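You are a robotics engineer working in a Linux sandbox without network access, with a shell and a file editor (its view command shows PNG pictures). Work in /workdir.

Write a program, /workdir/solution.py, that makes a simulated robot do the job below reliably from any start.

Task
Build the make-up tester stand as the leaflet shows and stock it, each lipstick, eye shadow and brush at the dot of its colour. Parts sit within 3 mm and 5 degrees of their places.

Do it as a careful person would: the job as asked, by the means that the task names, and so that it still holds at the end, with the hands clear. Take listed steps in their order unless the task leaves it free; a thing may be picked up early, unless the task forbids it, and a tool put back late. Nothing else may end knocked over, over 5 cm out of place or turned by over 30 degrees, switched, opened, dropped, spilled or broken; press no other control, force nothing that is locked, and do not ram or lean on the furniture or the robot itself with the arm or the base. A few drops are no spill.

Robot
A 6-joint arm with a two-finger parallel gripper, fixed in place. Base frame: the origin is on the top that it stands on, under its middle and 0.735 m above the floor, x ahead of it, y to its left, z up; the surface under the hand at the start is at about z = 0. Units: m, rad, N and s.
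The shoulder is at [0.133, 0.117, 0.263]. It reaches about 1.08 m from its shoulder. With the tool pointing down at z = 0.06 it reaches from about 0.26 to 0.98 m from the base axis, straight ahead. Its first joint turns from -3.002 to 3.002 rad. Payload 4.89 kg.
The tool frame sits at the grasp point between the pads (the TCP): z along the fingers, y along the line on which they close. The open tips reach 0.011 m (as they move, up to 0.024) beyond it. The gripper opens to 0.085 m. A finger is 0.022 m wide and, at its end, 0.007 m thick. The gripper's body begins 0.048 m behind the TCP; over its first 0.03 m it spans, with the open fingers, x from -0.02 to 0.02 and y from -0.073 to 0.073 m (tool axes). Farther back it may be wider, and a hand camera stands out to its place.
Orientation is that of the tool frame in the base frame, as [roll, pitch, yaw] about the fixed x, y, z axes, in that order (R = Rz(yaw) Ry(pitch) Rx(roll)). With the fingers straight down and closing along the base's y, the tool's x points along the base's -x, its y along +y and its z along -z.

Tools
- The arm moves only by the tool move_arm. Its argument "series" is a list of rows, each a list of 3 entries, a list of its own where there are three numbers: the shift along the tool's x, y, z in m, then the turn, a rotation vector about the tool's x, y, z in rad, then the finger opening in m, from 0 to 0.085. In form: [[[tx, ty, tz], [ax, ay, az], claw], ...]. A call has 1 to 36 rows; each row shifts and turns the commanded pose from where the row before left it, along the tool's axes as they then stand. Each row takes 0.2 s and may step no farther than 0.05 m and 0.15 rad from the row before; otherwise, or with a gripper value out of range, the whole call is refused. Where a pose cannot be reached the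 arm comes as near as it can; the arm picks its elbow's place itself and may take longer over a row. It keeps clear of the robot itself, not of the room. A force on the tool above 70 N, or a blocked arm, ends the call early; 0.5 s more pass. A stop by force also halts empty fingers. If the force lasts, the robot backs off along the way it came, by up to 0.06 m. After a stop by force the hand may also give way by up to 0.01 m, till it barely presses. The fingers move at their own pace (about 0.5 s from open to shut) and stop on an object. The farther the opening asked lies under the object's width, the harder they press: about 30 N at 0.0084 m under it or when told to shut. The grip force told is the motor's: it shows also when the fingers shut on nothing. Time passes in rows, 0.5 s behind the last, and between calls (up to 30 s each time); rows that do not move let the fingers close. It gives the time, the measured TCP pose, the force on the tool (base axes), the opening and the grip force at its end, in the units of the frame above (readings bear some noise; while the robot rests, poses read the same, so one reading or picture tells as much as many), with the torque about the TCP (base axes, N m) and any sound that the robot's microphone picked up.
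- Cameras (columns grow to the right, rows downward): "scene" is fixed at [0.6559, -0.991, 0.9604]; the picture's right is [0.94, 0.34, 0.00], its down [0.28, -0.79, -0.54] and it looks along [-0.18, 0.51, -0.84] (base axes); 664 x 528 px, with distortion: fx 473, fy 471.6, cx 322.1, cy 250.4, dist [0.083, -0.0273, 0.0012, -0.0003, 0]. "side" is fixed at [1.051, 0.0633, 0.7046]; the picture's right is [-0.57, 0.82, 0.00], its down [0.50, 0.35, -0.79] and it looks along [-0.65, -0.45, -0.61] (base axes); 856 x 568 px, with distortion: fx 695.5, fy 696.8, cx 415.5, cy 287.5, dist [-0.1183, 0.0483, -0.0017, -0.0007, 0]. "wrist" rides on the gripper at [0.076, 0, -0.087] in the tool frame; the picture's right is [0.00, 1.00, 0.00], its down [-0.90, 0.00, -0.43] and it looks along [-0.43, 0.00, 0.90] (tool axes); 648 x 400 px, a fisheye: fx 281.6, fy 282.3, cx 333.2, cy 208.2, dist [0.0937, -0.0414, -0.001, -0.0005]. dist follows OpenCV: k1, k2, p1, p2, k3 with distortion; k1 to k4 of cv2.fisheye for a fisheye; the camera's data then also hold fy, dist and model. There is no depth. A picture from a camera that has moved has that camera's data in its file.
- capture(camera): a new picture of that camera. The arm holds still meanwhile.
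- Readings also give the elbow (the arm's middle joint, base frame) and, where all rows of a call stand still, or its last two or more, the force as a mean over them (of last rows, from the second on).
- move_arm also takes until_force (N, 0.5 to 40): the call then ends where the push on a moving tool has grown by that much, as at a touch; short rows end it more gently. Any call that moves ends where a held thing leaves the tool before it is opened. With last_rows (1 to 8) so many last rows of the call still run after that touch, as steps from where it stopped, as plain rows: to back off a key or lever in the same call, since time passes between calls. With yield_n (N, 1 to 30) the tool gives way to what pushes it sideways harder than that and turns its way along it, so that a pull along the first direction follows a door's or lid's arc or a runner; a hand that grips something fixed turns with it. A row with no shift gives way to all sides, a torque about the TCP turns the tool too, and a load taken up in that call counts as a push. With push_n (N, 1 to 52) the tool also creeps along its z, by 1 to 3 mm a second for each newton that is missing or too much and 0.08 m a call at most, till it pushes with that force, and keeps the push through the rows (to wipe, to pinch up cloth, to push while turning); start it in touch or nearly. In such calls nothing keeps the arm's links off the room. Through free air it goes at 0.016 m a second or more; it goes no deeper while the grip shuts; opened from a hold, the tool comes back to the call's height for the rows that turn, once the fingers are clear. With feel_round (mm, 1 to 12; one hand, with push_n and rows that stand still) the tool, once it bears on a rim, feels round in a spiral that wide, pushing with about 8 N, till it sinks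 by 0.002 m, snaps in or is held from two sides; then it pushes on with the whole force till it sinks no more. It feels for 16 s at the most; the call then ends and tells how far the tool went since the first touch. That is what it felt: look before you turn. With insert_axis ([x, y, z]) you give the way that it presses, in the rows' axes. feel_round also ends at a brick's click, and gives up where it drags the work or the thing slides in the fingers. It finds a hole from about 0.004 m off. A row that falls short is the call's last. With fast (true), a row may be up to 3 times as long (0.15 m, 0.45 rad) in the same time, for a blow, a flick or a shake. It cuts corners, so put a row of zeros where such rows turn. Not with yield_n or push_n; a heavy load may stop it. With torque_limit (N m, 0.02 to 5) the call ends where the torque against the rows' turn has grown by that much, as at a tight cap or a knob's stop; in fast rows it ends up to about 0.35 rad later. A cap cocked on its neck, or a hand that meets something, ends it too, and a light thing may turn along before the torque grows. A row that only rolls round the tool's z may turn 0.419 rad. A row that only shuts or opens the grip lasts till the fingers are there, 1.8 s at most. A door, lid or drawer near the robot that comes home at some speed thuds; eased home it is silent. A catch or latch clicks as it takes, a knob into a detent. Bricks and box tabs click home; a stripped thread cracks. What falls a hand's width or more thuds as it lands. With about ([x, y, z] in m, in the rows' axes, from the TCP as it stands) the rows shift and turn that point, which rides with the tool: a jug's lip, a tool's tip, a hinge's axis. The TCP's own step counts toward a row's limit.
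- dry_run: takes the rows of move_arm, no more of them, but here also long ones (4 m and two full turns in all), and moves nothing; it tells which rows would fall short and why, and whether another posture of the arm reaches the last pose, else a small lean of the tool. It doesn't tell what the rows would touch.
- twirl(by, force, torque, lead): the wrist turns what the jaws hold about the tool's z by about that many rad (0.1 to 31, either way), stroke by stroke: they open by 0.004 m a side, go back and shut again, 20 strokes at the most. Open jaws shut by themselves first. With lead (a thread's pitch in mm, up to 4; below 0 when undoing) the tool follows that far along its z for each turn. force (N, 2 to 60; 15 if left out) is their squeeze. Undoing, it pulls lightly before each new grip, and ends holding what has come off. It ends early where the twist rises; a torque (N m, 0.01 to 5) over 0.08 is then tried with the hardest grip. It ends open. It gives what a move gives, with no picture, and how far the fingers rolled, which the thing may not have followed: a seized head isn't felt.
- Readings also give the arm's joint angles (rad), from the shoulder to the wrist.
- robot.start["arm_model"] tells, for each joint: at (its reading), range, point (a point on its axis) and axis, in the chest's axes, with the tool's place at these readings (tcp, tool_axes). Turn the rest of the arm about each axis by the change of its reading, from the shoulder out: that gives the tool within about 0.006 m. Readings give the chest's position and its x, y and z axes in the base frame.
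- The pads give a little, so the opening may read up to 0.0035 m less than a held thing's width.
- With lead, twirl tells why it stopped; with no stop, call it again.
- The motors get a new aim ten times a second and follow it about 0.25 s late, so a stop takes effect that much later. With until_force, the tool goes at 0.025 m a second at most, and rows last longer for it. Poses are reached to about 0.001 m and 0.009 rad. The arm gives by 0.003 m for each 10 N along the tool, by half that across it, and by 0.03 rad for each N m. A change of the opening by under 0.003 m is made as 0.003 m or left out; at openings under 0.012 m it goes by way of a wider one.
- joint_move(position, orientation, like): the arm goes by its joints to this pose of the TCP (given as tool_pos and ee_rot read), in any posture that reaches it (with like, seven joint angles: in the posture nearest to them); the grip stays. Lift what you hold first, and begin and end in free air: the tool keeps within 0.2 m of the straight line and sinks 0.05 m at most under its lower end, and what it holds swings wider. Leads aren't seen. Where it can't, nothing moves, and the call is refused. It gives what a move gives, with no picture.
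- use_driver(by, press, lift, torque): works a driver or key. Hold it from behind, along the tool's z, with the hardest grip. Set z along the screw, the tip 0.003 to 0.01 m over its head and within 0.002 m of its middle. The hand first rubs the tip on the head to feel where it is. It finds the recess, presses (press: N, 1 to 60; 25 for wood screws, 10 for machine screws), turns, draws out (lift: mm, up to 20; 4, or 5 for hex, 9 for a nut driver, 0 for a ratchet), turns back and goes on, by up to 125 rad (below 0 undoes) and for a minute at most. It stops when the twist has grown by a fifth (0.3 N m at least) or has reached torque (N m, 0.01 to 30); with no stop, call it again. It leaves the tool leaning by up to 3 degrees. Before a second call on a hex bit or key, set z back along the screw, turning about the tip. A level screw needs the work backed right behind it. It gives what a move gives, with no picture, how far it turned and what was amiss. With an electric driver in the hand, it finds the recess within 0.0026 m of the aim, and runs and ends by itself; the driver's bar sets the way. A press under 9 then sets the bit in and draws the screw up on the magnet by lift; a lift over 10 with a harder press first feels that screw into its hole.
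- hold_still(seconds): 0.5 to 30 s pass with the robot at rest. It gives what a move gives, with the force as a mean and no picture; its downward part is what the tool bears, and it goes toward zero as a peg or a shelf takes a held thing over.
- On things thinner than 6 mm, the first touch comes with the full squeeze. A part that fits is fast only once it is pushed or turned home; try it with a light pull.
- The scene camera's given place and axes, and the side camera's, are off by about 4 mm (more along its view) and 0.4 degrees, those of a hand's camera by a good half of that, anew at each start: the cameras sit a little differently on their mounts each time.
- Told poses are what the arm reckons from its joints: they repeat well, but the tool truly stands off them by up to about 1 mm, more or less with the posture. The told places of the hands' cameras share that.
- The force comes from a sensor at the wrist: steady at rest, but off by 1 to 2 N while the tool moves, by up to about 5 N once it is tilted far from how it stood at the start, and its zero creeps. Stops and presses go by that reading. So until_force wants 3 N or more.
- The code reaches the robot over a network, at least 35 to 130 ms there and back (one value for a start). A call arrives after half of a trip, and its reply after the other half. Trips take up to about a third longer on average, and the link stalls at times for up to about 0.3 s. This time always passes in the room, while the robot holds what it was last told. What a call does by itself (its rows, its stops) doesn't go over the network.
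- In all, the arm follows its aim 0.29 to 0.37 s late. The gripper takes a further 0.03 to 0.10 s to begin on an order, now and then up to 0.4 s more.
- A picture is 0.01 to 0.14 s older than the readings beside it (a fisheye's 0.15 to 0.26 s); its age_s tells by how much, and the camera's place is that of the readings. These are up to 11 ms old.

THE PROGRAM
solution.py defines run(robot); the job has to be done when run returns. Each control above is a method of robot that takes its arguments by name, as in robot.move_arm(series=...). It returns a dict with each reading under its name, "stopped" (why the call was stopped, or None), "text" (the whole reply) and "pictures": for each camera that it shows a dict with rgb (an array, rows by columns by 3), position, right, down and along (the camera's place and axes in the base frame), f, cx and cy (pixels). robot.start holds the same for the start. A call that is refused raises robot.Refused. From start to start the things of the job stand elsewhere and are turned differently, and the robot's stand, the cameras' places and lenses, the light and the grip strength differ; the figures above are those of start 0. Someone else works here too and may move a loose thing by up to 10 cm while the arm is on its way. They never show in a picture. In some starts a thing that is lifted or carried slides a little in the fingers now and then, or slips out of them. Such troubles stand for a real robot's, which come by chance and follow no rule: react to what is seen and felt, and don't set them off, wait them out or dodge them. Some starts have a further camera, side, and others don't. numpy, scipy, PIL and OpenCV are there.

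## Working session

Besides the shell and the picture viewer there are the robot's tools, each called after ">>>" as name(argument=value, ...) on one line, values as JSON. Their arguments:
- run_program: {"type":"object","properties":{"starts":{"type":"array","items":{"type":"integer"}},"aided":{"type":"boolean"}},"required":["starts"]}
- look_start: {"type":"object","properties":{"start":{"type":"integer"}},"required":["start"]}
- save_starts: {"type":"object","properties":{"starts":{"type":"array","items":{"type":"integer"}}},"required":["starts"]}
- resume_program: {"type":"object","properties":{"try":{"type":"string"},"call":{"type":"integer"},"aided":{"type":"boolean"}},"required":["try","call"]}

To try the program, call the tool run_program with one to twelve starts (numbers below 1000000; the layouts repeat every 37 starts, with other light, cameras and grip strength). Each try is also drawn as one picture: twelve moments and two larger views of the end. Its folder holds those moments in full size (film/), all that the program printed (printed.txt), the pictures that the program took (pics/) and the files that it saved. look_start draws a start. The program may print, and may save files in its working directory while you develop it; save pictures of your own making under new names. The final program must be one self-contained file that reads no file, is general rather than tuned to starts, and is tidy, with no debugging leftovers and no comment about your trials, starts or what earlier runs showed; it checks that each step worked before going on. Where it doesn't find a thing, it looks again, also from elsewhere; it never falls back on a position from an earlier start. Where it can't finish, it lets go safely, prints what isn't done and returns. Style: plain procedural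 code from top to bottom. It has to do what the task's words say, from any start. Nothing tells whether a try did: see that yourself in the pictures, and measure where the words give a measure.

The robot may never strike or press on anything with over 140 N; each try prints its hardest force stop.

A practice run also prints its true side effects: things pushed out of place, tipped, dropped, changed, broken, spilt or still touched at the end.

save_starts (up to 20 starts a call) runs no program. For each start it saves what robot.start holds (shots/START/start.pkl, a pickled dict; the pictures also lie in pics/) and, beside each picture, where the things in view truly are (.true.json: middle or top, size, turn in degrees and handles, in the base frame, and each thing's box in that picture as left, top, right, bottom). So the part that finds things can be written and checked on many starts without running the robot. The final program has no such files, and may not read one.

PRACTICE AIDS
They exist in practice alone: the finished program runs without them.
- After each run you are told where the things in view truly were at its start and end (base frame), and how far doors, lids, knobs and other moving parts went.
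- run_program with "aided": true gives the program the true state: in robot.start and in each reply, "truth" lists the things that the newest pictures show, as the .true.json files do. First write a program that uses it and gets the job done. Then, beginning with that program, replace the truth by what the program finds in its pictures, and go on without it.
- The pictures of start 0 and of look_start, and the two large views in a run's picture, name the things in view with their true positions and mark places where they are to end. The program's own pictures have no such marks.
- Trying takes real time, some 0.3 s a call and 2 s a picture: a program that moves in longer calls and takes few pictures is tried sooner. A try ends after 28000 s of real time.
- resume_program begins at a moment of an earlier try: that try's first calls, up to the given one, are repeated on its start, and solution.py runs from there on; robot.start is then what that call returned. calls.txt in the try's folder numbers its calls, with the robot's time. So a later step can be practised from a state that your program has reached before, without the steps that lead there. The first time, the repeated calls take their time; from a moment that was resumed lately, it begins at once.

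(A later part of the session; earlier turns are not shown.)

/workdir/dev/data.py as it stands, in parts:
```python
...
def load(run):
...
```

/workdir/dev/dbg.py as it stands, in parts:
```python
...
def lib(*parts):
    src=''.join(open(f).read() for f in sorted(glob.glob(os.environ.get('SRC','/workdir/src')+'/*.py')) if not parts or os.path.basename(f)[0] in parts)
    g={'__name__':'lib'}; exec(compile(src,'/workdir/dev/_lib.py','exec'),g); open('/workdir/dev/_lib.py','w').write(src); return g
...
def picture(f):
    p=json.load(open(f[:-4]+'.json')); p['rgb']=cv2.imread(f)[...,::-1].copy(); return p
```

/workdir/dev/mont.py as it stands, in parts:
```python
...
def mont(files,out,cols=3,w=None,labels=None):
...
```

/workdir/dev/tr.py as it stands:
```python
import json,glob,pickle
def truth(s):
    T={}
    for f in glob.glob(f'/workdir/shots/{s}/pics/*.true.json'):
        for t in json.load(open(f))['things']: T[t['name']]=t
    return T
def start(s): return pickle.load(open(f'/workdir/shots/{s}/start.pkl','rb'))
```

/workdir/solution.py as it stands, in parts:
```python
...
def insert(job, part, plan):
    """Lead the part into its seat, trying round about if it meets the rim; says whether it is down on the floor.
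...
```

View /workdir/v/a.png

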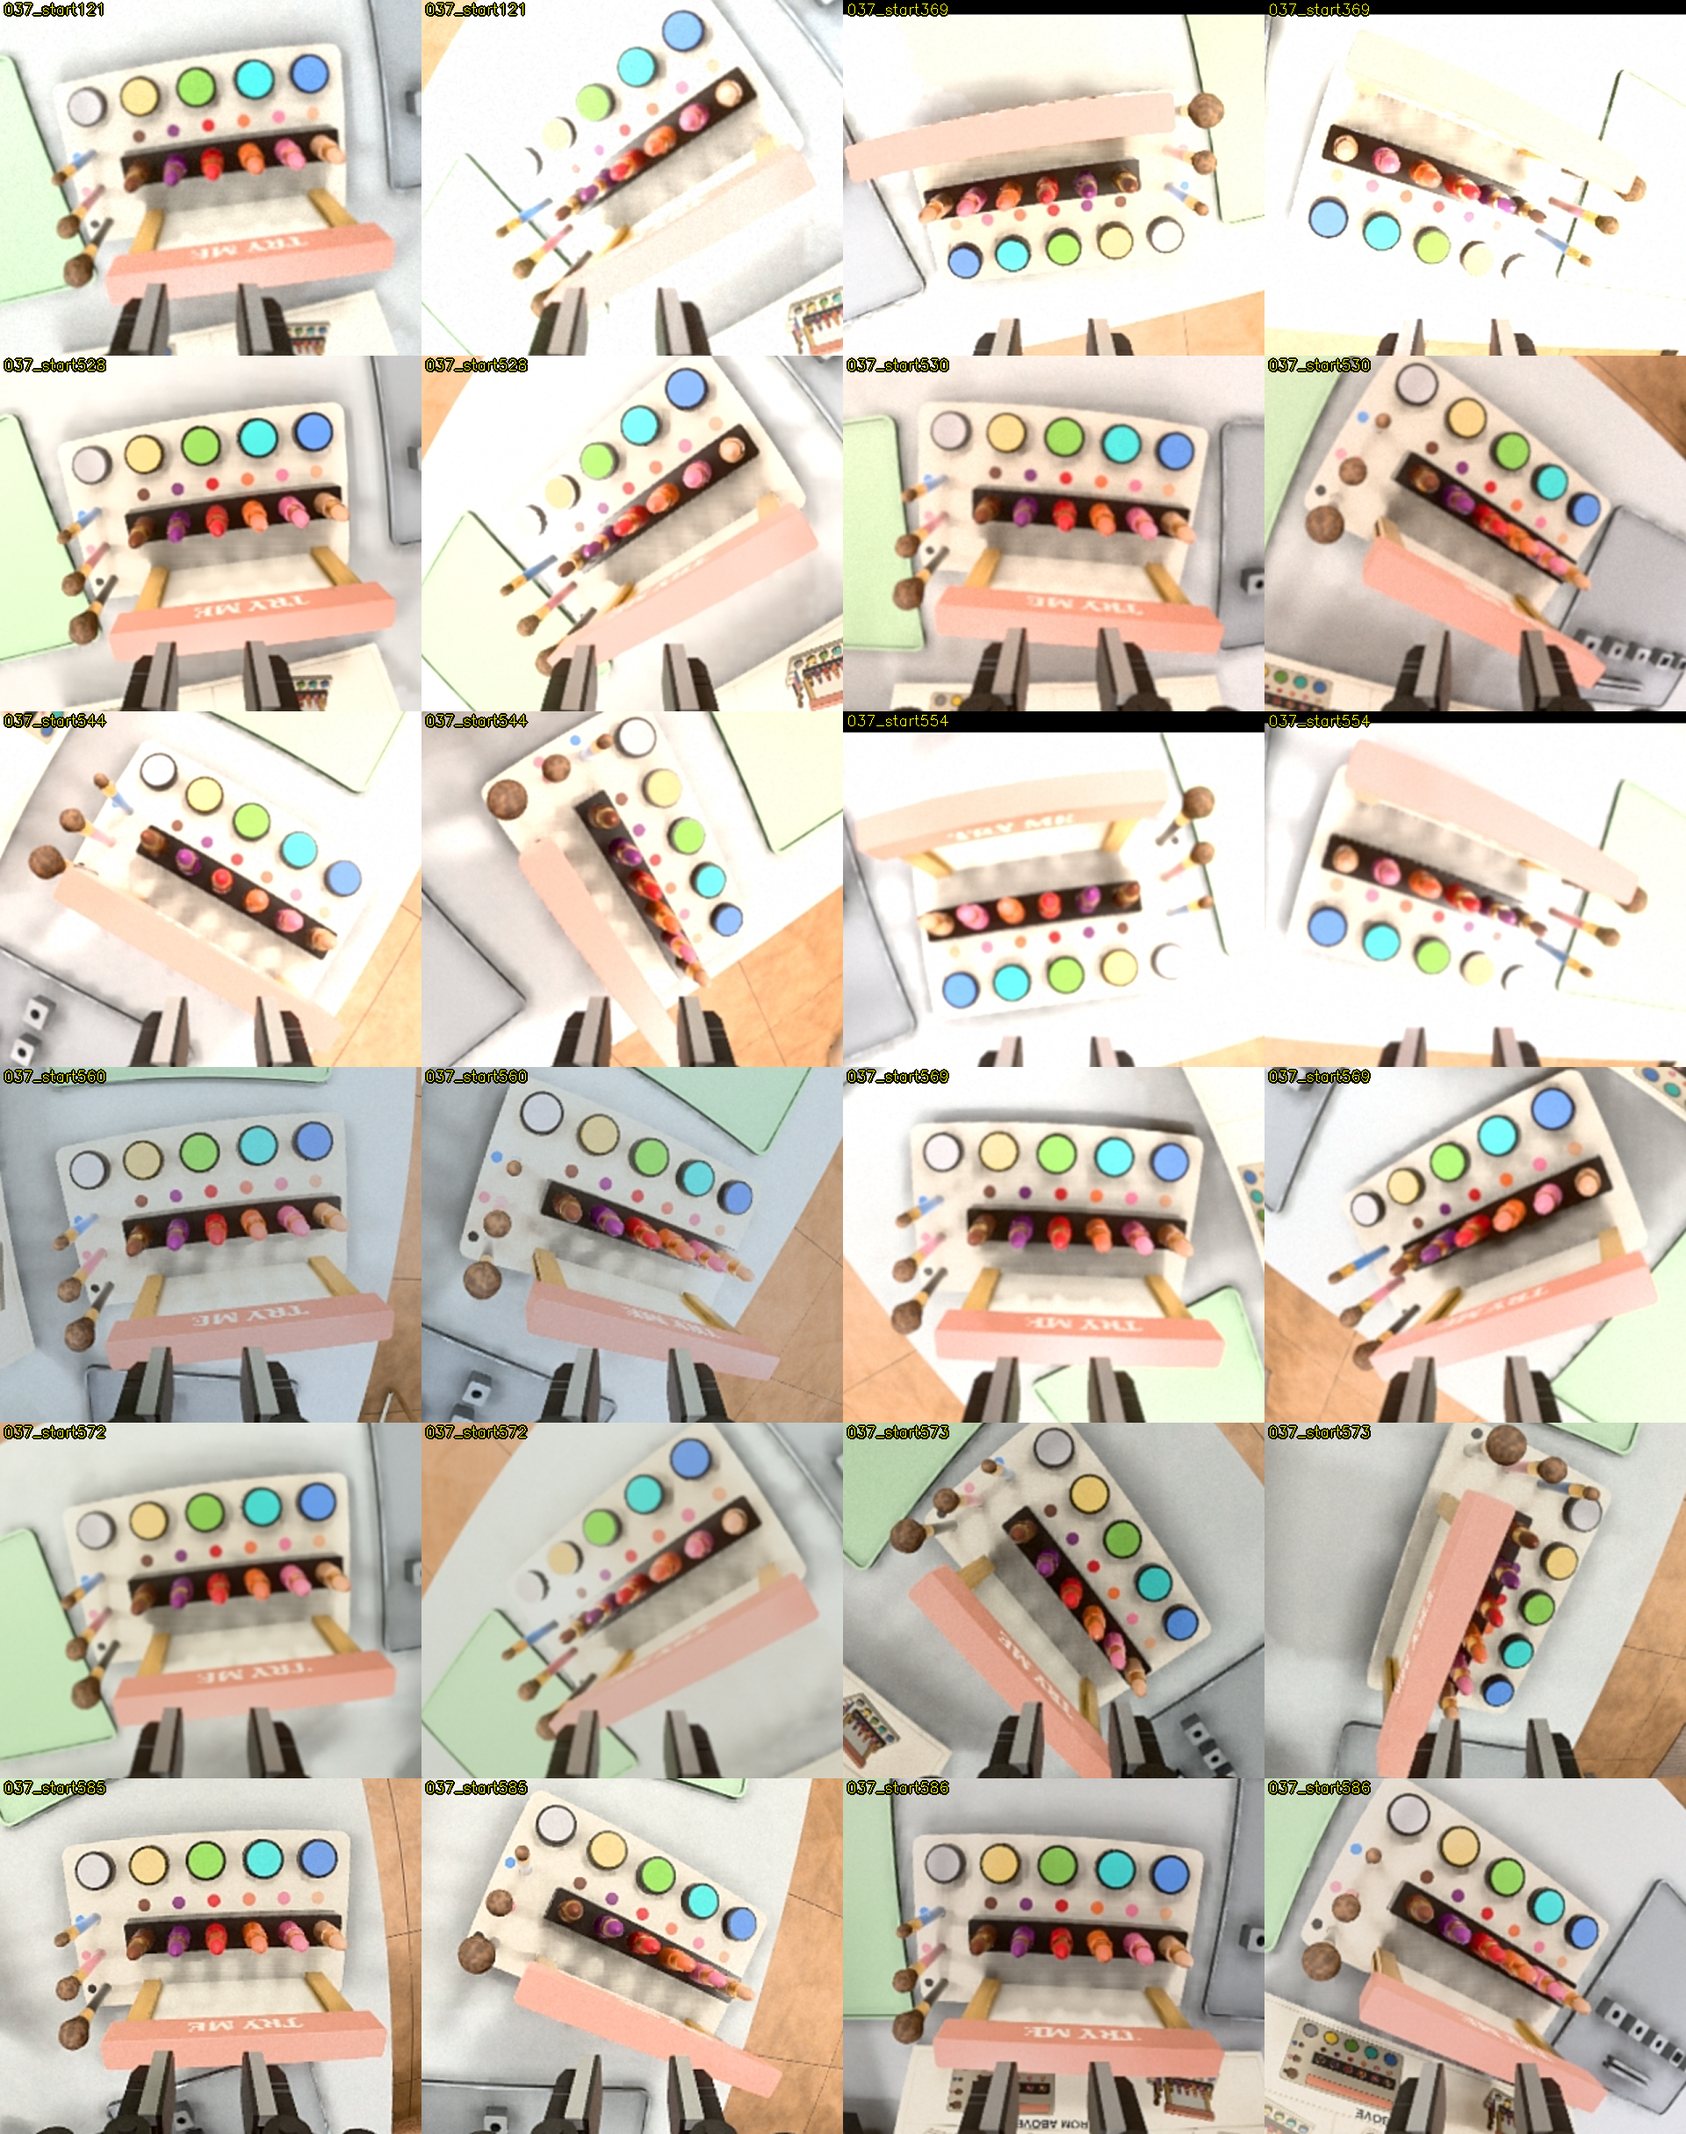

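>>> run_program(starts=[124,125,126,127,128,129,130,131,132,133,134,135], aided=false)

```text
start 124: the program ran to its end; ended at 911 s after 440 calls; force stops 0; side effects: none; picture: runs/038_start124/film.png
truly, at the start (base frame, m): tester stand base middle [0.438, -0.36, 0.012], turned 90.0 degrees; lipstick riser middle [0.154, -0.459, 0.018], turned -9.0 degrees; beige lipstick middle [0.763, -0.323, 0.04], turned -64.0 degrees; pink lipstick middle [0.769, -0.25, 0.04], turned 25.0 degrees; orange lipstick middle [0.822, -0.337, 0.04], turned -3.0 degrees; red lipstick middle [0.638, -0.242, 0.04], turned -167.0 degrees; purple lipstick middle [0.687, -0.38, 0.04], turned -141.0 degrees; brown lipstick middle [0.814, -0.261, 0.04], turned 95.0 degrees; blue eye shadow middle [0.786, -0.458, 0.013], turned -3.0 degrees; teal eye shadow middle [0.643, -0.425, 0.013], turned -13.0 degrees; green eye shadow middle [0.846, -0.438, 0.013], turned 58.0 degrees; yellow eye shadow middle [0.704, -0.479, 0.013], turned -18.0 degrees; grey eye shadow middle [0.749, -0.398, 0.013], turned -3.0 degrees; bronzer brush middle [0.228, -0.347, 0.071], turned -9.0 degrees; blush brush middle [0.277, -0.355, 0.067], turned -9.0 degrees; eye brush middle [0.178, -0.339, 0.062], turned -9.0 degrees
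truly, at the end (base frame, m): tester stand base middle [0.438, -0.36, 0.012], turned 90.0 degrees; lipstick riser middle [0.429, -0.382, 0.031], turned 90.0 degrees; beige lipstick middle [0.429, -0.465, 0.066], turned 176.0 degrees; pink lipstick middle [0.429, -0.431, 0.066], turned -65.0 degrees; orange lipstick middle [0.429, -0.398, 0.066], turned -93.0 degrees; red lipstick middle [0.429, -0.366, 0.066], turned -123.0 degrees; purple lipstick middle [0.43, -0.333, 0.066], turned -66.0 degrees; brown lipstick middle [0.43, -0.3, 0.066], turned -175.0 degrees; blue eye shadow middle [0.493, -0.463, 0.026], turned -48.0 degrees; teal eye shadow middle [0.493, -0.411, 0.026], turned -59.0 degrees; green eye shadow middle [0.494, -0.361, 0.026], turned -3.0 degrees; yellow eye shadow middle [0.494, -0.31, 0.026], turned 41.0 degrees; grey eye shadow middle [0.495, -0.258, 0.026], turned 57.0 degrees; bronzer brush middle [0.376, -0.25, 0.072], turned 125.0 degrees; blush brush middle [0.413, -0.25, 0.068], turned 141.0 degrees; eye brush middle [0.449, -0.25, 0.063], turned 21.0 degrees
The stand is built and stocked.

start 125: the program ran to its end; ended at 990 s after 478 calls; force stops 0; side effects: none; picture: runs/038_start125/film.png
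truly, at the start (base frame, m): tester stand base middle [0.377, -0.45, 0.012], turned -33.0 degrees; lipstick riser middle [0.471, -0.78, 0.018], turned -96.0 degrees; beige lipstick middle [0.34, -0.14, 0.04], turned 90.0 degrees; pink lipstick middle [0.283, -0.122, 0.04], turned 16.0 degrees; orange lipstick middle [0.34, -0.07, 0.04], turned 90.0 degrees; red lipstick middle [0.254, -0.237, 0.04], turned 143.0 degrees; purple lipstick middle [0.319, -0.21, 0.04], turned -57.0 degrees; brown lipstick middle [0.262, -0.082, 0.04], turned -48.0 degrees; blue eye shadow middle [0.463, -0.1, 0.013], turned 90.0 degrees; teal eye shadow middle [0.385, -0.258, 0.013], turned 91.0 degrees; green eye shadow middle [0.405, -0.06, 0.013], turned 90.0 degrees; yellow eye shadow middle [0.454, -0.237, 0.013], turned -5.0 degrees; grey eye shadow middle [0.388, -0.178, 0.013], turned -58.0 degrees; bronzer brush middle [0.345, -0.754, 0.071], turned 85.0 degrees; blush brush middle [0.35, -0.704, 0.067], turned 85.0 degrees; eye brush middle [0.341, -0.803, 0.062], turned 85.0 degrees
truly, at the end (base frame, m): tester stand base middle [0.377, -0.45, 0.012], turned -33.0 degrees; lipstick riser middle [0.363, -0.431, 0.031], turned -33.0 degrees; beige lipstick middle [0.294, -0.387, 0.066], turned 26.0 degrees; pink lipstick middle [0.322, -0.405, 0.066], turned 28.0 degrees; orange lipstick middle [0.349, -0.423, 0.066], turned 84.0 degrees; red lipstick middle [0.377, -0.44, 0.066], turned 140.0 degrees; purple lipstick middle [0.405, -0.458, 0.066], turned -91.0 degrees; brown lipstick middle [0.433, -0.476, 0.066], turned -35.0 degrees; blue eye shadow middle [0.261, -0.442, 0.026], turned -123.0 degrees; teal eye shadow middle [0.303, -0.47, 0.026], turned 179.0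 degrees; green eye shadow middle [0.347, -0.497, 0.026], turned 43.0 degrees; yellow eye shadow middle [0.389, -0.524, 0.026], turned -83.0 degrees; grey eye shadow middle [0.432, -0.552, 0.026], turned -90.0 degrees; bronzer brush middle [0.503, -0.457, 0.072], turned 81.0 degrees; blush brush middle [0.483, -0.487, 0.068], turned -8.0 degrees; eye brush middle [0.463, -0.518, 0.063], turned -83.0 degrees
The stand is built and stocked.

start 126: the program ran to its end; ended at 1060 s after 513 calls; force stops 0; side effects: none; picture: runs/038_start126/film.png
truly, at the start (base frame, m): tester stand base middle [0.441, -0.396, 0.012], turned 81.0 degrees; lipstick riser middle [0.169, -0.422, 0.018], turned 0.0 degrees; beige lipstick middle [0.775, -0.357, 0.04], turned 165.0 degrees; pink lipstick middle [0.699, -0.225, 0.036], turned 139.0 degrees; orange lipstick middle [0.798, -0.31, 0.04], turned -72.0 degrees; red lipstick middle [0.66, -0.261, 0.04], turned 51.0 degrees; purple lipstick middle [0.671, -0.339, 0.04], turned -145.0 degrees; brown lipstick middle [0.884, -0.227, 0.036], turned 39.0 degrees; blue eye shadow middle [0.8, -0.463, 0.013], turned 0.0 degrees; teal eye shadow middle [0.639, -0.394, 0.013], turned 25.0 degrees; green eye shadow middle [0.856, -0.426, 0.013], turned 143.0 degrees; yellow eye shadow middle [0.738, -0.462, 0.013], turned 12.0 degrees; grey eye shadow middle [0.76, -0.405, 0.013], turned 0.0 degrees; bronzer brush middle [0.225, -0.318, 0.071], turned -1.0 degrees; blush brush middle [0.275, -0.319, 0.067], turned -1.0 degrees; eye brush middle [0.175, -0.318, 0.062], turned -1.0 degrees
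truly, at the end (base frame, m): tester stand base middle [0.441, -0.396, 0.012], turned 81.0 degrees; lipstick riser middle [0.43, -0.417, 0.031], turned 81.0 degrees; beige lipstick middle [0.417, -0.499, 0.066], turned 111.0 degrees; pink lipstick middle [0.422, -0.466, 0.066], turned -140.0 degrees; orange lipstick middle [0.427, -0.433, 0.066], turned -20.0 degrees; red lipstick middle [0.433, -0.401, 0.066], turned 102.0 degrees; purple lipstick middle [0.437, -0.368, 0.066], turned -94.0 degrees; brown lipstick middle [0.442, -0.336, 0.066], turned 120.0 degrees; blue eye shadow middle [0.481, -0.505, 0.026], turned -54.0 degrees; teal eye shadow middle [0.489, -0.454, 0.026], turned -28.0 degrees; green eye shadow middle [0.497, -0.404, 0.026], turned 45.0 degrees; yellow eye shadow middle [0.504, -0.354, 0.026], turned 33.0 degrees; grey eye shadow middle [0.512, -0.303, 0.026], turned 51.0 degrees; bronzer brush middle [0.396, -0.278, 0.072], turned 111.0 degrees; blush brush middle [0.432, -0.283, 0.068], turned -9.0 degrees; eye brush middle [0.468, -0.288, 0.063], turned 110.0 degrees
The stand is built and stocked.

start 127: the program ran to its end; ended at 873 s after 415 calls; force stops 0; side effects: none; picture: runs/038_start127/film.png
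truly, at the start (base frame, m): tester stand base middle [0.379, -0.463, 0.012], turned 173.0 degrees; lipstick riser middle [0.468, -0.746, 0.018], turned 101.0 degrees; beige lipstick middle [0.311, -0.169, 0.04], turned -88.0 degrees; pink lipstick middle [0.267, -0.224, 0.04], turned -45.0 degrees; orange lipstick middle [0.34, -0.12, 0.04], turned 90.0 degrees; red lipstick middle [0.253, -0.306, 0.04], turned -70.0 degrees; purple lipstick middle [0.352, -0.252, 0.04], turned 126.0 degrees; brown lipstick middle [0.227, -0.162, 0.036], turned 57.0 degrees; blue eye shadow middle [0.433, -0.133, 0.013], turned -139.0 degrees; teal eye shadow middle [0.405, -0.27, 0.013], turned 90.0 degrees; green eye shadow middle [0.396, -0.067, 0.013], turned 157.0 degrees; yellow eye shadow middle [0.463, -0.23, 0.013], turned 90.0 degrees; grey eye shadow middle [0.405, -0.19, 0.013], turned 90.0 degrees; bronzer brush middle [0.336, -0.716, 0.071], turned 101.0 degrees; blush brush middle [0.326, -0.667, 0.067], turned 101.0 degrees; eye brush middle [0.346, -0.765, 0.062], turned 101.0 degrees
truly, at the end (base frame, m): tester stand base middle [0.379, -0.463, 0.012], turned 173.0 degrees; lipstick riser middle [0.401, -0.474, 0.031], turned -7.0 degrees; beige lipstick middle [0.483, -0.485, 0.066], turned -65.0 degrees; pink lipstick middle [0.45, -0.48, 0.066], turned -22.0 degrees; orange lipstick middle [0.417, -0.477, 0.066], turned 98.0 degrees; red lipstick middle [0.384, -0.472, 0.066], turned -47.0 degrees; purple lipstick middle [0.352, -0.469, 0.066], turned 134.0 degrees; brown lipstick middle [0.319, -0.465, 0.066], turned 80.0 degrees; blue eye shadow middle [0.488, -0.42, 0.026], turned -100.0 degrees; teal eye shadow middle [0.437, -0.414, 0.026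], turned -172.0 degrees; green eye shadow middle [0.386, -0.407, 0.026], turned -90.0 degrees; yellow eye shadow middle [0.335, -0.401, 0.026], turned 128.0 degrees; grey eye shadow middle [0.285, -0.396, 0.026], turned 38.0 degrees; bronzer brush middle [0.263, -0.512, 0.072], turned 125.0 degrees; blush brush middle [0.267, -0.476, 0.068], turned -70.0 degrees; eye brush middle [0.271, -0.44, 0.063], turned 21.0 degrees
The stand is built and stocked.

start 128: the program ran to its end; ended at 979 s after 481 calls; force stops 0; side effects: none; picture: runs/038_start128/film.png
truly, at the start (base frame, m): tester stand base middle [0.538, -0.043, 0.012], turned 37.0 degrees; lipstick riser middle [0.376, -0.286, 0.018], turned 43.0 degrees; beige lipstick middle [0.689, 0.197, 0.04], turned 110.0 degrees; pink lipstick middle [0.648, 0.285, 0.04], turned 133.0 degrees; orange lipstick middle [0.757, 0.276, 0.04], turned 45.0 degrees; red lipstick middle [0.619, 0.216, 0.04], turned 45.0 degrees; purple lipstick middle [0.664, 0.152, 0.04], turned 75.0 degrees; brown lipstick middle [0.767, 0.326, 0.04], turned 68.0 degrees; blue eye shadow middle [0.822, 0.168, 0.013], turned 45.0 degrees; teal eye shadow middle [0.697, 0.124, 0.013], turned 45.0 degrees; green eye shadow middle [0.81, 0.237, 0.013], turned 45.0 degrees; yellow eye shadow middle [0.75, 0.094, 0.013], turned 64.0 degrees; grey eye shadow middle [0.753, 0.18, 0.013], turned 45.0 degrees; bronzer brush middle [0.314, -0.193, 0.071], turned 41.0 degrees; blush brush middle [0.352, -0.16, 0.067], turned 41.0 degrees; eye brush middle [0.276, -0.225, 0.062], turned 41.0 degrees
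truly, at the end (base frame, m): tester stand base middle [0.538, -0.043, 0.012], turned 37.0 degrees; lipstick riser middle [0.516, -0.05, 0.031], turned 37.0 degrees; beige lipstick middle [0.45, -0.1, 0.066], turned 132.0 degrees; pink lipstick middle [0.477, -0.08, 0.066], turned 170.0 degrees; orange lipstick middle [0.503, -0.06, 0.066], turned 52.0 degrees; red lipstick middle [0.529, -0.04, 0.066], turned 82.0 degrees; purple lipstick middle [0.556, -0.02, 0.066], turned 172.0 degrees; brown lipstick middle [0.582, 0.0, 0.066], turned 105.0 degrees; blue eye shadow middle [0.491, -0.149, 0.026], turned 126.0 degrees; teal eye shadow middle [0.531, -0.119, 0.026], turned -8.0 degrees; green eye shadow middle [0.572, -0.088, 0.026], turned -8.0 degrees; yellow eye shadow middle [0.612, -0.057, 0.026], turned 55.0 degrees; grey eye shadow middle [0.653, -0.026, 0.026], turned 82.0 degrees; bronzer brush middle [0.589, 0.073, 0.072], turned 138.0 degrees; blush brush middle [0.61, 0.044, 0.068], turned 78.0 degrees; eye brush middle [0.632, 0.015, 0.063], turned 19.0 degrees
The stand is built and stocked.

start 129: the program ran to its end; ended at 960 s after 446 calls; force stops 0; side effects: none; picture: runs/038_start129/film.png
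truly, at the start (base frame, m): tester stand base middle [0.53, -0.034, 0.012], turned 38.0 degrees; lipstick riser middle [0.337, -0.343, 0.018], turned 38.0 degrees; beige lipstick middle [0.712, 0.252, 0.04], turned -42.0 degrees; pink lipstick middle [0.668, 0.265, 0.04], turned 45.0 degrees; orange lipstick middle [0.757, 0.276, 0.04], turned 45.0 degrees; red lipstick middle [0.609, 0.285, 0.036], turned 16.0 degrees; purple lipstick middle [0.637, 0.135, 0.04], turned 165.0 degrees; brown lipstick middle [0.738, 0.355, 0.04], turned -149.0 degrees; blue eye shadow middle [0.832, 0.175, 0.013], turned 134.0 degrees; teal eye shadow middle [0.697, 0.124, 0.013], turned 45.0 degrees; green eye shadow middle [0.824, 0.269, 0.013], turned 169.0 degrees; yellow eye shadow middle [0.8, 0.11, 0.013], turned 21.0 degrees; grey eye shadow middle [0.757, 0.217, 0.013], turned -34.0 degrees; bronzer brush middle [0.305, -0.212, 0.071], turned 38.0 degrees; blush brush middle [0.345, -0.182, 0.067], turned 38.0 degrees; eye brush middle [0.266, -0.243, 0.062], turned 38.0 degrees
truly, at the end (base frame, m): tester stand base middle [0.53, -0.034, 0.012], turned 38.0 degrees; lipstick riser middle [0.508, -0.04, 0.031], turned 38.0 degrees; beige lipstick middle [0.442, -0.091, 0.066], turned -5.0 degrees; pink lipstick middle [0.469, -0.07, 0.066], turned 82.0 degrees; orange lipstick middle [0.495, -0.05, 0.066], turned 82.0 degrees; red lipstick middle [0.521, -0.03, 0.066], turned 53.0 degrees; purple lipstick middle [0.547, -0.01, 0.066], turned -158.0 degrees; brown lipstick middle [0.573, 0.011, 0.066], turned -111.0 degrees; blue eye shadow middle [0.484, -0.14, 0.026], turned -143.0 degrees; teal eye shadow middle [0.523, -0.109, 0.026], turned -7.0 degrees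; green eye shadow middle [0.564, -0.078, 0.026], turned 117.0 degrees; yellow eye shadow middle [0.604, -0.047, 0.026], turned 13.0 degrees; grey eye shadow middle [0.644, -0.016, 0.026], turned 4.0 degrees; bronzer brush middle [0.58, 0.083, 0.072], turned 150.0 degrees; blush brush middle [0.602, 0.054, 0.068], turned 60.0 degrees; eye brush middle [0.623, 0.025, 0.063], turned 75.0 degrees
The stand is built and stocked.

start 130: the program ran to its end; ended at 996 s after 468 calls; force stops 0; side effects: none; picture: runs/038_start130/film.png
truly, at the start (base frame, m): tester stand base middle [0.563, -0.066, 0.012], turned 99.0 degrees; lipstick riser middle [0.343, -0.327, 0.018], turned 37.0 degrees; beige lipstick middle [0.691, 0.234, 0.04], turned 14.0 degrees; pink lipstick middle [0.622, 0.303, 0.036], turned -90.0 degrees; orange lipstick middle [0.757, 0.276, 0.04], turned 45.0 degrees; red lipstick middle [0.53, 0.201, 0.036], turned -118.0 degrees; purple lipstick middle [0.665, 0.206, 0.04], turned 24.0 degrees; brown lipstick middle [0.684, 0.365, 0.036], turned 138.0 degrees; blue eye shadow middle [0.841, 0.188, 0.013], turned -5.0 degrees; teal eye shadow middle [0.656, 0.127, 0.013], turned 171.0 degrees; green eye shadow middle [0.809, 0.263, 0.013], turned 10.0 degrees; yellow eye shadow middle [0.776, 0.087, 0.013], turned -38.0 degrees; grey eye shadow middle [0.76, 0.204, 0.013], turned -113.0 degrees; bronzer brush middle [0.312, -0.196, 0.071], turned 37.0 degrees; blush brush middle [0.351, -0.165, 0.067], turned 37.0 degrees; eye brush middle [0.272, -0.226, 0.062], turned 37.0 degrees
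truly, at the end (base frame, m): tester stand base middle [0.563, -0.066, 0.012], turned 99.0 degrees; lipstick riser middle [0.559, -0.09, 0.031], turned 99.0 degrees; beige lipstick middle [0.572, -0.171, 0.066], turned 68.0 degrees; pink lipstick middle [0.566, -0.138, 0.066], turned -36.0 degrees; orange lipstick middle [0.561, -0.105, 0.066], turned 114.0 degrees; red lipstick middle [0.556, -0.073, 0.066], turned -64.0 degrees; purple lipstick middle [0.551, -0.04, 0.066], turned 79.0 degrees; brown lipstick middle [0.546, -0.008, 0.066], turned -138.0 degrees; blue eye shadow middle [0.635, -0.158, 0.026], turned -175.0 degrees; teal eye shadow middle [0.626, -0.108, 0.026], turned -163.0 degrees; green eye shadow middle [0.618, -0.057, 0.026], turned -26.0 degrees; yellow eye shadow middle [0.61, -0.007, 0.026], turned -14.0 degrees; grey eye shadow middle [0.601, 0.043, 0.026], turned -89.0 degrees; bronzer brush middle [0.484, 0.032, 0.072], turned 137.0 degrees; blush brush middle [0.519, 0.038, 0.068], turned 92.0 degrees; eye brush middle [0.554, 0.043, 0.063], turned 107.0 degrees
The stand is built and stocked.

start 131: the program ran to its end; ended at 944 s after 457 calls; force stops 0; side effects: none; picture: runs/038_start131/film.png
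truly, at the start (base frame, m): tester stand base middle [0.537, -0.01, 0.012], turned -33.0 degrees; lipstick riser middle [0.358, -0.289, 0.018], turned 51.0 degrees; beige lipstick middle [0.74, 0.245, 0.04], turned -47.0 degrees; pink lipstick middle [0.656, 0.286, 0.04], turned 146.0 degrees; orange lipstick middle [0.757, 0.276, 0.04], turned 45.0 degrees; red lipstick middle [0.614, 0.244, 0.04], turned -22.0 degrees; purple lipstick middle [0.658, 0.177, 0.04], turned 45.0 degrees; brown lipstick middle [0.716, 0.392, 0.036], turned 56.0 degrees; blue eye shadow middle [0.843, 0.175, 0.013], turned -90.0 degrees; teal eye shadow middle [0.671, 0.121, 0.013], turned -80.0 degrees; green eye shadow middle [0.81, 0.237, 0.013], turned 45.0 degrees; yellow eye shadow middle [0.775, 0.105, 0.013], turned 56.0 degrees; grey eye shadow middle [0.753, 0.18, 0.013], turned 45.0 degrees; bronzer brush middle [0.297, -0.169, 0.071], turned 51.0 degrees; blush brush middle [0.329, -0.13, 0.067], turned 51.0 degrees; eye brush middle [0.266, -0.208, 0.062], turned 51.0 degrees
truly, at the end (base frame, m): tester stand base middle [0.537, -0.01, 0.012], turned -33.0 degrees; lipstick riser middle [0.522, 0.009, 0.031], turned -33.0 degrees; beige lipstick middle [0.453, 0.054, 0.066], turned -126.0 degrees; pink lipstick middle [0.481, 0.036, 0.066], turned 113.0 degrees; orange lipstick middle [0.508, 0.018, 0.066], turned 13.0 degrees; red lipstick middle [0.536, 0.0, 0.066], turned -55.0 degrees; purple lipstick middle [0.563, -0.018, 0.066], turned 12.0 degrees; brown lipstick middle [0.591, -0.036, 0.066], turned 24.0 degrees; blue eye shadow middle [0.42, -0.002, 0.026], turned 56.0 degrees; teal eye shadow middle [0.463, -0.029, 0.026], turned -158.0 degrees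; green eye shadow middle [0.506, -0.057, 0.026], turned -78.0 degrees; yellow eye shadow middle [0.549, -0.085, 0.026], turned 128.0 degrees; grey eye shadow middle [0.592, -0.113, 0.026], turned 12.0 degrees; bronzer brush middle [0.664, -0.019, 0.072], turned 78.0 degrees; blush brush middle [0.643, -0.049, 0.068], turned -57.0 degrees; eye brush middle [0.623, -0.079, 0.063], turned 33.0 degrees
The stand is built and stocked.

start 132: the program ran to its end; ended at 1016 s after 484 calls; force stops 0; side effects: none; picture: runs/038_start132/film.png
truly, at the start (base frame, m): tester stand base middle [0.601, 0.044, 0.012], turned -52.0 degrees; lipstick riser middle [0.45, -0.217, 0.018], turned 41.0 degrees; beige lipstick middle [0.778, 0.297, 0.04], turned 45.0 degrees; pink lipstick middle [0.675, 0.356, 0.036], turned -36.0 degrees; orange lipstick middle [0.827, 0.346, 0.04], turned 45.0 degrees; red lipstick middle [0.689, 0.286, 0.04], turned 45.0 degrees; purple lipstick middle [0.704, 0.232, 0.04], turned -79.0 degrees; brown lipstick middle [0.846, 0.399, 0.04], turned -72.0 degrees; blue eye shadow middle [0.893, 0.238, 0.013], turned 45.0 degrees; teal eye shadow middle [0.767, 0.194, 0.013], turned 45.0 degrees; green eye shadow middle [0.88, 0.308, 0.013], turned 45.0 degrees; yellow eye shadow middle [0.841, 0.169, 0.013], turned 75.0 degrees; grey eye shadow middle [0.793, 0.249, 0.013], turned 47.0 degrees; bronzer brush middle [0.411, -0.088, 0.071], turned 41.0 degrees; blush brush middle [0.449, -0.055, 0.067], turned 41.0 degrees; eye brush middle [0.374, -0.121, 0.062], turned 41.0 degrees
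truly, at the end (base frame, m): tester stand base middle [0.601, 0.044, 0.012], turned -52.0 degrees; lipstick riser middle [0.593, 0.067, 0.031], turned 128.0 degrees; beige lipstick middle [0.543, 0.132, 0.066], turned -52.0 degrees; pink lipstick middle [0.563, 0.105, 0.066], turned 2.0 degrees; orange lipstick middle [0.583, 0.079, 0.066], turned -37.0 degrees; red lipstick middle [0.603, 0.053, 0.066], turned 83.0 degrees; purple lipstick middle [0.624, 0.027, 0.066], turned -41.0 degrees; brown lipstick middle [0.643, 0.001, 0.066], turned -124.0 degrees; blue eye shadow middle [0.494, 0.091, 0.026], turned 37.0 degrees; teal eye shadow middle [0.525, 0.051, 0.026], turned -67.0 degrees; green eye shadow middle [0.557, 0.01, 0.026], turned 83.0 degrees; yellow eye shadow middle [0.588, -0.031, 0.026], turned 157.0 degrees; grey eye shadow middle [0.619, -0.07, 0.026], turned -5.0 degrees; bronzer brush middle [0.717, -0.005, 0.072], turned 18.0 degrees; blush brush middle [0.689, -0.026, 0.068], turned -131.0 degrees; eye brush middle [0.66, -0.049, 0.063], turned -102.0 degrees
The stand is built and stocked.

start 133: the program ran to its end; ended at 889 s after 430 calls; force stops 0; side effects: none; picture: runs/038_start133/film.png
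truly, at the start (base frame, m): tester stand base middle [0.407, -0.456, 0.012], turned -172.0 degrees; lipstick riser middle [0.468, -0.783, 0.018], turned 76.0 degrees; beige lipstick middle [0.363, -0.159, 0.04], turned -20.0 degrees; pink lipstick middle [0.261, -0.121, 0.04], turned 103.0 degrees; orange lipstick middle [0.345, -0.098, 0.04], turned 169.0 degrees; red lipstick middle [0.229, -0.282, 0.036], turned -100.0 degrees; purple lipstick middle [0.363, -0.212, 0.04], turned -87.0 degrees; brown lipstick middle [0.264, -0.044, 0.04], turned 42.0 degrees; blue eye shadow middle [0.471, -0.107, 0.013], turned 88.0 degrees; teal eye shadow middle [0.41, -0.226, 0.013], turned 88.0 degrees; green eye shadow middle [0.405, -0.051, 0.013], turned 61.0 degrees; yellow eye shadow middle [0.469, -0.187, 0.013], turned 88.0 degrees; grey eye shadow middle [0.421, -0.136, 0.013], turned 176.0 degrees; bronzer brush middle [0.362, -0.699, 0.071], turned 76.0 degrees; blush brush middle [0.374, -0.651, 0.067], turned 76.0 degrees; eye brush middle [0.35, -0.748, 0.062], turned 76.0 degrees
truly, at the end (base frame, m): tester stand base middle [0.407, -0.456, 0.012], turned -172.0 degrees; lipstick riser middle [0.429, -0.462, 0.031], turned 8.0 degrees; beige lipstick middle [0.511, -0.449, 0.066], turned -147.0 degrees; pink lipstick middle [0.478, -0.455, 0.066], turned -24.0 degrees; orange lipstick middle [0.445, -0.459, 0.066], turned 177.0 degrees; red lipstick middle [0.414, -0.464, 0.066], turned -77.0 degrees; purple lipstick middle [0.38, -0.469, 0.066], turned -64.0 degrees; brown lipstick middle [0.348, -0.474, 0.066], turned 65.0 degrees; blue eye shadow middle [0.5, -0.386, 0.026], turned -11.0 degrees; teal eye shadow middle [0.45, -0.393, 0.026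], turned -129.0 degrees; green eye shadow middle [0.399, -0.4, 0.026], turned -171.0 degrees; yellow eye shadow middle [0.348, -0.409, 0.026], turned 52.0 degrees; grey eye shadow middle [0.298, -0.416, 0.026], turned 154.0 degrees; bronzer brush middle [0.307, -0.533, 0.072], turned 114.0 degrees; blush brush middle [0.302, -0.497, 0.068], turned -96.0 degrees; eye brush middle [0.296, -0.462, 0.063], turned 10.0 degrees
The stand is built and stocked.

start 134: the program ran to its end; ended at 832 s after 412 calls; force stops 0; side effects: none; picture: runs/038_start134/film.png
truly, at the start (base frame, m): tester stand base middle [0.365, -0.46, 0.012], turned 89.0 degrees; lipstick riser middle [0.475, -0.778, 0.018], turned 88.0 degrees; beige lipstick middle [0.34, -0.14, 0.04], turned 90.0 degrees; pink lipstick middle [0.263, -0.144, 0.04], turned 43.0 degrees; orange lipstick middle [0.34, -0.07, 0.04], turned 90.0 degrees; red lipstick middle [0.267, -0.198, 0.04], turned -91.0 degrees; purple lipstick middle [0.314, -0.264, 0.04], turned -178.0 degrees; brown lipstick middle [0.228, -0.049, 0.036], turned 0.0 degrees; blue eye shadow middle [0.469, -0.116, 0.013], turned 142.0 degrees; teal eye shadow middle [0.361, -0.204, 0.013], turned 145.0 degrees; green eye shadow middle [0.389, -0.032, 0.013], turned -123.0 degrees; yellow eye shadow middle [0.463, -0.18, 0.013], turned 90.0 degrees; grey eye shadow middle [0.396, -0.131, 0.013], turned -97.0 degrees; bronzer brush middle [0.355, -0.718, 0.071], turned 88.0 degrees; blush brush middle [0.357, -0.668, 0.067], turned 88.0 degrees; eye brush middle [0.353, -0.768, 0.062], turned 88.0 degrees
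truly, at the end (base frame, m): tester stand base middle [0.365, -0.46, 0.012], turned 89.0 degrees; lipstick riser middle [0.357, -0.482, 0.031], turned 88.0 degrees; beige lipstick middle [0.355, -0.565, 0.066], turned -47.0 degrees; pink lipstick middle [0.356, -0.532, 0.066], turned 11.0 degrees; orange lipstick middle [0.356, -0.499, 0.066], turned 178.0 degrees; red lipstick middle [0.357, -0.466, 0.066], turned -138.0 degrees; purple lipstick middle [0.358, -0.433, 0.066], turned 91.0 degrees; brown lipstick middle [0.359, -0.4, 0.066], turned 88.0 degrees; blue eye shadow middle [0.418, -0.563, 0.026], turned 65.0 degrees; teal eye shadow middle [0.419, -0.513, 0.026], turned -171.0 degrees; green eye shadow middle [0.421, -0.462, 0.026], turned -65.0 degrees; yellow eye shadow middle [0.422, -0.411, 0.026], turned 133.0 degrees; grey eye shadow middle [0.424, -0.36, 0.026], turned -40.0 degrees; bronzer brush middle [0.306, -0.348, 0.072], turned -170.0 degrees; blush brush middle [0.342, -0.349, 0.068], turned 71.0 degrees; eye brush middle [0.378, -0.35, 0.063], turned 26.0 degrees
The stand is built and stocked.

start 135: the program ran to its end; ended at 968 s after 449 calls; force stops 0; side effects: none; picture: runs/038_start135/film.png
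truly, at the start (base frame, m): tester stand base middle [0.537, -0.03, 0.012], turned 136.0 degrees; lipstick riser middle [0.345, -0.316, 0.018], turned 43.0 degrees; beige lipstick middle [0.698, 0.19, 0.04], turned 3.0 degrees; pink lipstick middle [0.605, 0.281, 0.036], turned 91.0 degrees; orange lipstick middle [0.756, 0.256, 0.04], turned 106.0 degrees; red lipstick middle [0.573, 0.207, 0.04], turned -130.0 degrees; purple lipstick middle [0.616, 0.151, 0.04], turned 48.0 degrees; brown lipstick middle [0.579, 0.392, 0.036], turned -119.0 degrees; blue eye shadow middle [0.817, 0.157, 0.013], turned 127.0 degrees; teal eye shadow middle [0.693, 0.092, 0.013], turned 139.0 degrees; green eye shadow middle [0.81, 0.237, 0.013], turned 45.0 degrees; yellow eye shadow middle [0.793, 0.104, 0.013], turned -46.0 degrees; grey eye shadow middle [0.753, 0.181, 0.013], turned 45.0 degrees; bronzer brush middle [0.301, -0.188, 0.071], turned 43.0 degrees; blush brush middle [0.338, -0.154, 0.067], turned 43.0 degrees; eye brush middle [0.264, -0.222, 0.062], turned 43.0 degrees
truly, at the end (base frame, m): tester stand base middle [0.537, -0.03, 0.012], turned 136.0 degrees; lipstick riser middle [0.547, -0.051, 0.031], turned 136.0 degrees; beige lipstick middle [0.607, -0.108, 0.066], turned -100.0 degrees; pink lipstick middle [0.582, -0.086, 0.066], turned 47.0 degrees; orange lipstick middle [0.558, -0.063, 0.066], turned 62.0 degrees; red lipstick middle [0.535, -0.04, 0.066], turned -173.0 degrees; purple lipstick middle [0.511, -0.017, 0.066], turned 4.0 degrees; brown lipstick middle [0.487, 0.006, 0.066], turned -162.0 degrees; blue eye shadow middle [0.65, -0.06, 0.026], turned 8.0 degrees; teal eye shadow middle [0.613, -0.025, 0.026], turned 171.0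 degrees; green eye shadow middle [0.576, 0.011, 0.026], turned -89.0 degrees; yellow eye shadow middle [0.539, 0.046, 0.026], turned 16.0 degrees; grey eye shadow middle [0.502, 0.082, 0.026], turned 92.0 degrees; bronzer brush middle [0.415, 0.002, 0.072], turned 164.0 degrees; blush brush middle [0.44, 0.028, 0.068], turned -136.0 degrees; eye brush middle [0.465, 0.054, 0.063], turned 120.0 degrees
The stand is built and stocked.
```

```bash
cd /workdir; ls runs/038_start124 runs/038_start124/film; ls runs/038_start124/pics | tail -4; head -30 runs/038_start124/calls.txt | cut -c1-200; cat dev/fin.py; cat dev/mont.py; cat runs/038_start12*/printed.txt runs/038_start13*/printed.txt
```

```text
runs/038_start124:
calls.txt
film
film.png
pics
printed.txt
solution.py

runs/038_start124/film:
00_0s.png
01_18s.png
02_67s.png
03_98s.png
04_152s.png
05_196s.png
06_285s.png
07_360s.png
08_505s.png
09_627s.png
10_830s.png
11_911s.png
484_wrist.json
484_wrist.png
486_wrist.json
486_wrist.png
1 0.1 s capture
2 0.2 s capture
3 0.8 s capture
4 0.9 s capture
5 4.3 s move_arm
6 7.5 s move_arm
7 7.6 s capture
8 12.2 s move_arm
9 12.3 s capture
10 17.9 s move_arm
11 20.5 s move_arm
12 22.2 s move_arm
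13 24.5 s move_arm
14 26.6 s move_arm
15 28.1 s move_arm
16 29.6 s move_arm
17 33.2 s move_arm
18 33.3 s capture
19 37.3 s move_arm
20 37.4 s capture
21 45.9 s move_arm
22 46.7 s move_arm
23 46.8 s capture
24 50.5 s move_arm
25 50.6 s capture
26 58.9 s move_arm
27 63.4 s move_arm
28 63.4 s capture
29 66.9 s move_arm
30 66.9 s capture
# montage of the last inspection pictures of runs; prints worst seat readings
import sys,glob,pickle,re,numpy as np,cv2
sys.path.insert(0,'/workdir/dev')
from mont import mont
from dbg import picture,lib
L=lib(); ims=[];lab=[]
for r in sorted(sum((glob.glob('/workdir/runs/'+a+'*') for a in sys.argv[1:]),[])):
    P=sorted(glob.glob(r+'/pics/*_wrist.png'))[1:]
    N=open(r+'/notes.txt').read().split('===== inspection')
    D=pickle.load(open(r+'/log.pkl','rb')); t0=float(N[-2].split()[-1]) if len(N)>1 else 0
    ii=[i for i,e in enumerate(D['log']) if e['t']>t0+.1][:3]
    for i in ii[:1]+ii[2:]:
        v=L['make_view'](picture(P[i])); c=L['project'](v,L['carried'](D['poses']['base'],np.array([0,0.02,.07])))
        im=cv2.copyMakeBorder(cv2.imread(P[i]),200,200,200,200,0); x,y=np.int32(c)+200
        ims.append(im[y-135:y+135,x-160:x+160]); lab.append(r.split('/')[-1])
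    last={}
    for l in open(r+'/notes.txt'):
        m=re.search(r'sits\? ([a-z ]+) \[(.*?)\] (\S+) (\S+) (\S+) (\S+)',l)
        if m: last[m[1]]=(np.abs(eval('['+m[2]+']')).max(),float(m[3]),float(m[5]))
    print(r.split('/')[-1],len(last),[(k,round(float(a),1),round(b,1),round(c,2)) for k,(a,b,c) in last.items() if a>1.5 or b>1.8 or c<.45])
mont(ims,'/workdir/v/a.png',4,480,lab)
import sys,cv2,numpy as np
def mont(files,out,cols=3,w=None,labels=None):
    ims=[cv2.imread(f) if isinstance(f,str) else f for f in files]
    if w: ims=[cv2.resize(i,(w,int(i.shape[0]*w/i.shape[1])),interpolation=cv2.INTER_AREA if w<i.shape[1] else cv2.INTER_CUBIC) for i in ims]
    H=max(i.shape[0] for i in ims);W=max(i.shape[1] for i in ims)
    rows=(len(ims)+cols-1)//cols
    M=np.zeros((rows*H,cols*W,3),np.uint8)
    for k,i in enumerate(ims):
        if i.ndim==2: i=cv2.cvtColor(i,cv2.COLOR_GRAY2BGR)
        i=i.copy()
        if labels: cv2.putText(i,str(labels[k]),(4,16),0,0.55,(0,0,0),3);cv2.putText(i,str(labels[k]),(4,16),0,0.55,(0,255,255),1)
        M[k//cols*H:k//cols*H+i.shape[0],k%cols*W:k%cols*W+i.shape[1]]=i
    cv2.imwrite(out,M)
if __name__=='__main__':
    mont(sys.argv[4:],sys.argv[1],int(sys.argv[2]),int(sys.argv[3]) or None,[f.split('/')[-1][:-4] for f in sys.argv[4:]])
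The stand is built and stocked.
The stand is built and stocked.
The stand is built and stocked.
The stand is built and stocked.
The stand is built and stocked.
The stand is built and stocked.
The stand is built and stocked.
The stand is built and stocked.
The stand is built and stocked.
The stand is built and stocked.
The stand is built and stocked.
The stand is built and stocked.
```

```bash
cd /workdir; cmp solution.py runs/038_start124/solution.py && echo same; python3 - <<'E'
import sys,glob,cv2,json
sys.path.insert(0,'dev')
from mont import mont
R=sorted(glob.glob('runs/038_*'))
f=[];l=[]
for r in R:
    P=sorted(glob.glob(r+'/pics/*_wrist.png'))
    for p in (P[-3],P[-2],P[-1]):
        f.append(p);l.append(r[-3:]+' '+p.split('/')[-1][:3])
mont(f[:18],'v/a.png',3,648,l[:18]); mont(f[18:],'v/b.png',3,648,l[18:])
print(cv2.imread(R[0]+'/film.png').shape)
E
grep -v "capture\|move_arm$" runs/038_*/calls.txt | cut -c1-220 | head -80
```

```text
same
(1000, 1280, 3)
```

View /workdir/runs/038_start126/film.png

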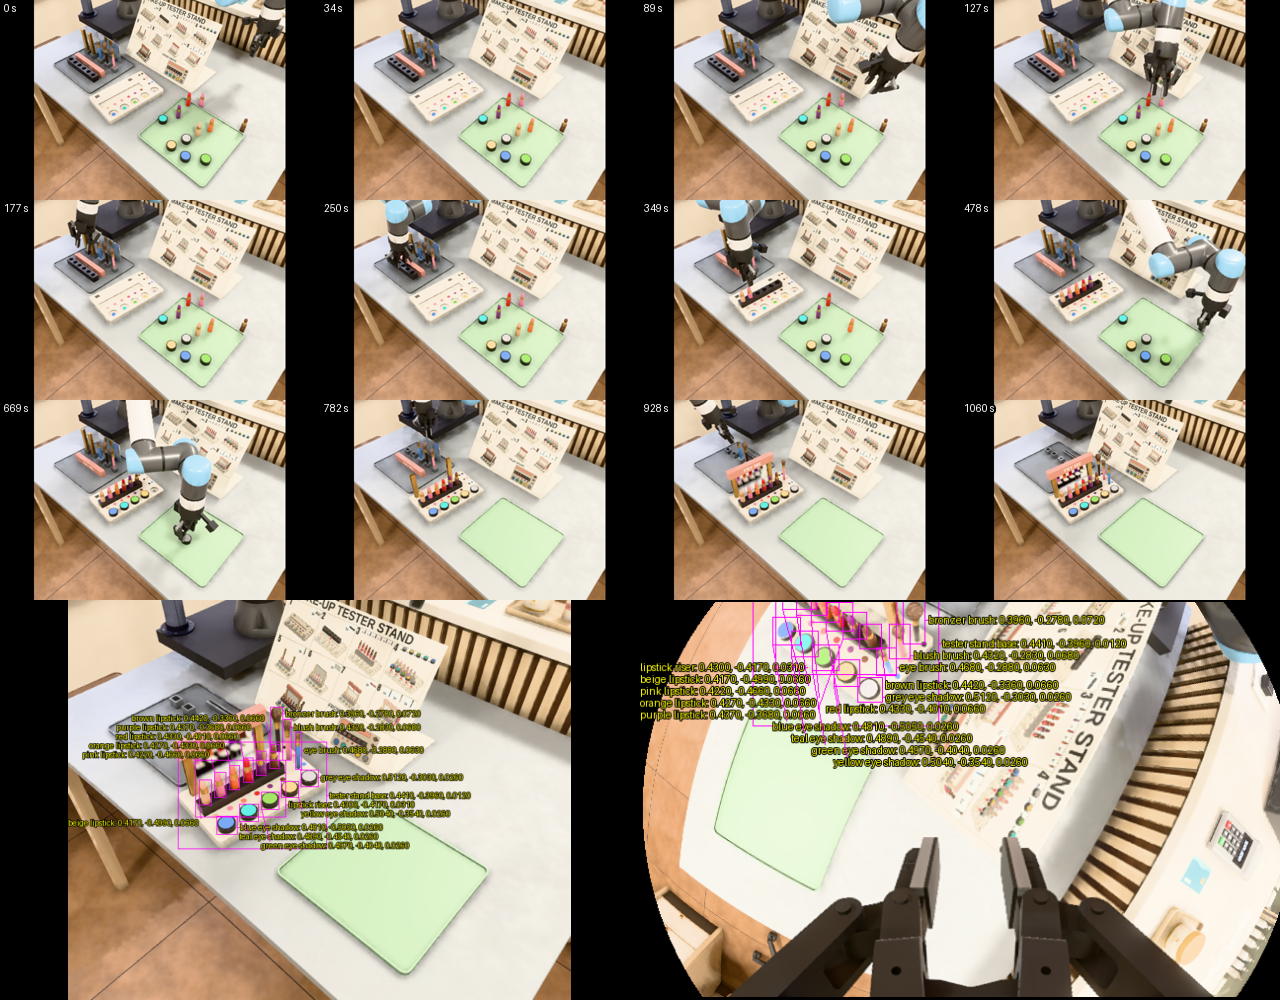

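```bash
cd /workdir; python3 - <<'E'
import sys,glob,cv2,json,numpy as np
sys.path.insert(0,'dev')
from mont import mont
from dbg import picture,lib
L=lib()
B={124:(.438,-.36),125:(.377,-.45),126:(.441,-.396),127:(.379,-.463),128:(.538,-.043),129:(.53,-.034),130:(.563,-.066),131:(.537,-.01),132:(.601,.044),133:(.407,-.456),134:(.365,-.46),135:(.537,-.03)}
ims=[];lab=[];w=[];wl=[]
for s,b in B.items():
    r=f'runs/038_start{s}'
    sc=sorted(glob.glob(r+'/pics/*_scene.png'))
    v=L['make_view'](picture(sc[0])); p=np.array([*b,.07]); c=L['project'](v,p)
    last=cv2.imread(sorted(glob.glob(r+'/film/*.png'))[-1]); ref=cv2.imread(sc[0])
    k=last.shape[1]/ref.shape[1]
    d=np.linalg.norm(p-np.array(json.load(open(sc[0][:-3]+'json'))['position']))
    f=json.load(open(sc[0][:-3]+'json'))['f']
    h=int(f*.19/d*k); x,y=np.int32(np.ravel(c)*k)+300
    im=cv2.copyMakeBorder(last,300,300,300,300,0)[y-h:y+h,x-h:x+h]
    ims.append(im);lab.append(s)
    P=sorted(glob.glob(r+'/pics/*_wrist.png'))[-6:]
    got=[]
    for q in P[::-1]:
        v=L['make_view'](picture(q)); c=np.ravel(L['project'](v,p)); I=cv2.imread(q)
        if abs(c[0]-I.shape[1]/2)<I.shape[1]*.2 and abs(c[1]-I.shape[0]*.42)<I.shape[0]*.25:
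            x,y=np.int32(c)+200; got.append((cv2.copyMakeBorder(I,200,200,200,200,0)[y-135:y+135,x-160:x+160],f'{s} {q.split("/")[-1][:3]}'))
    for g in (got+[(np.zeros((270,320,3),np.uint8),'')]*2)[:2]: w.append(g[0]);wl.append(g[1])
mont(ims,'v/a.png',4,440,lab); mont(w,'v/b.png',4,440,wl)
E
```

```text
(no output)
```

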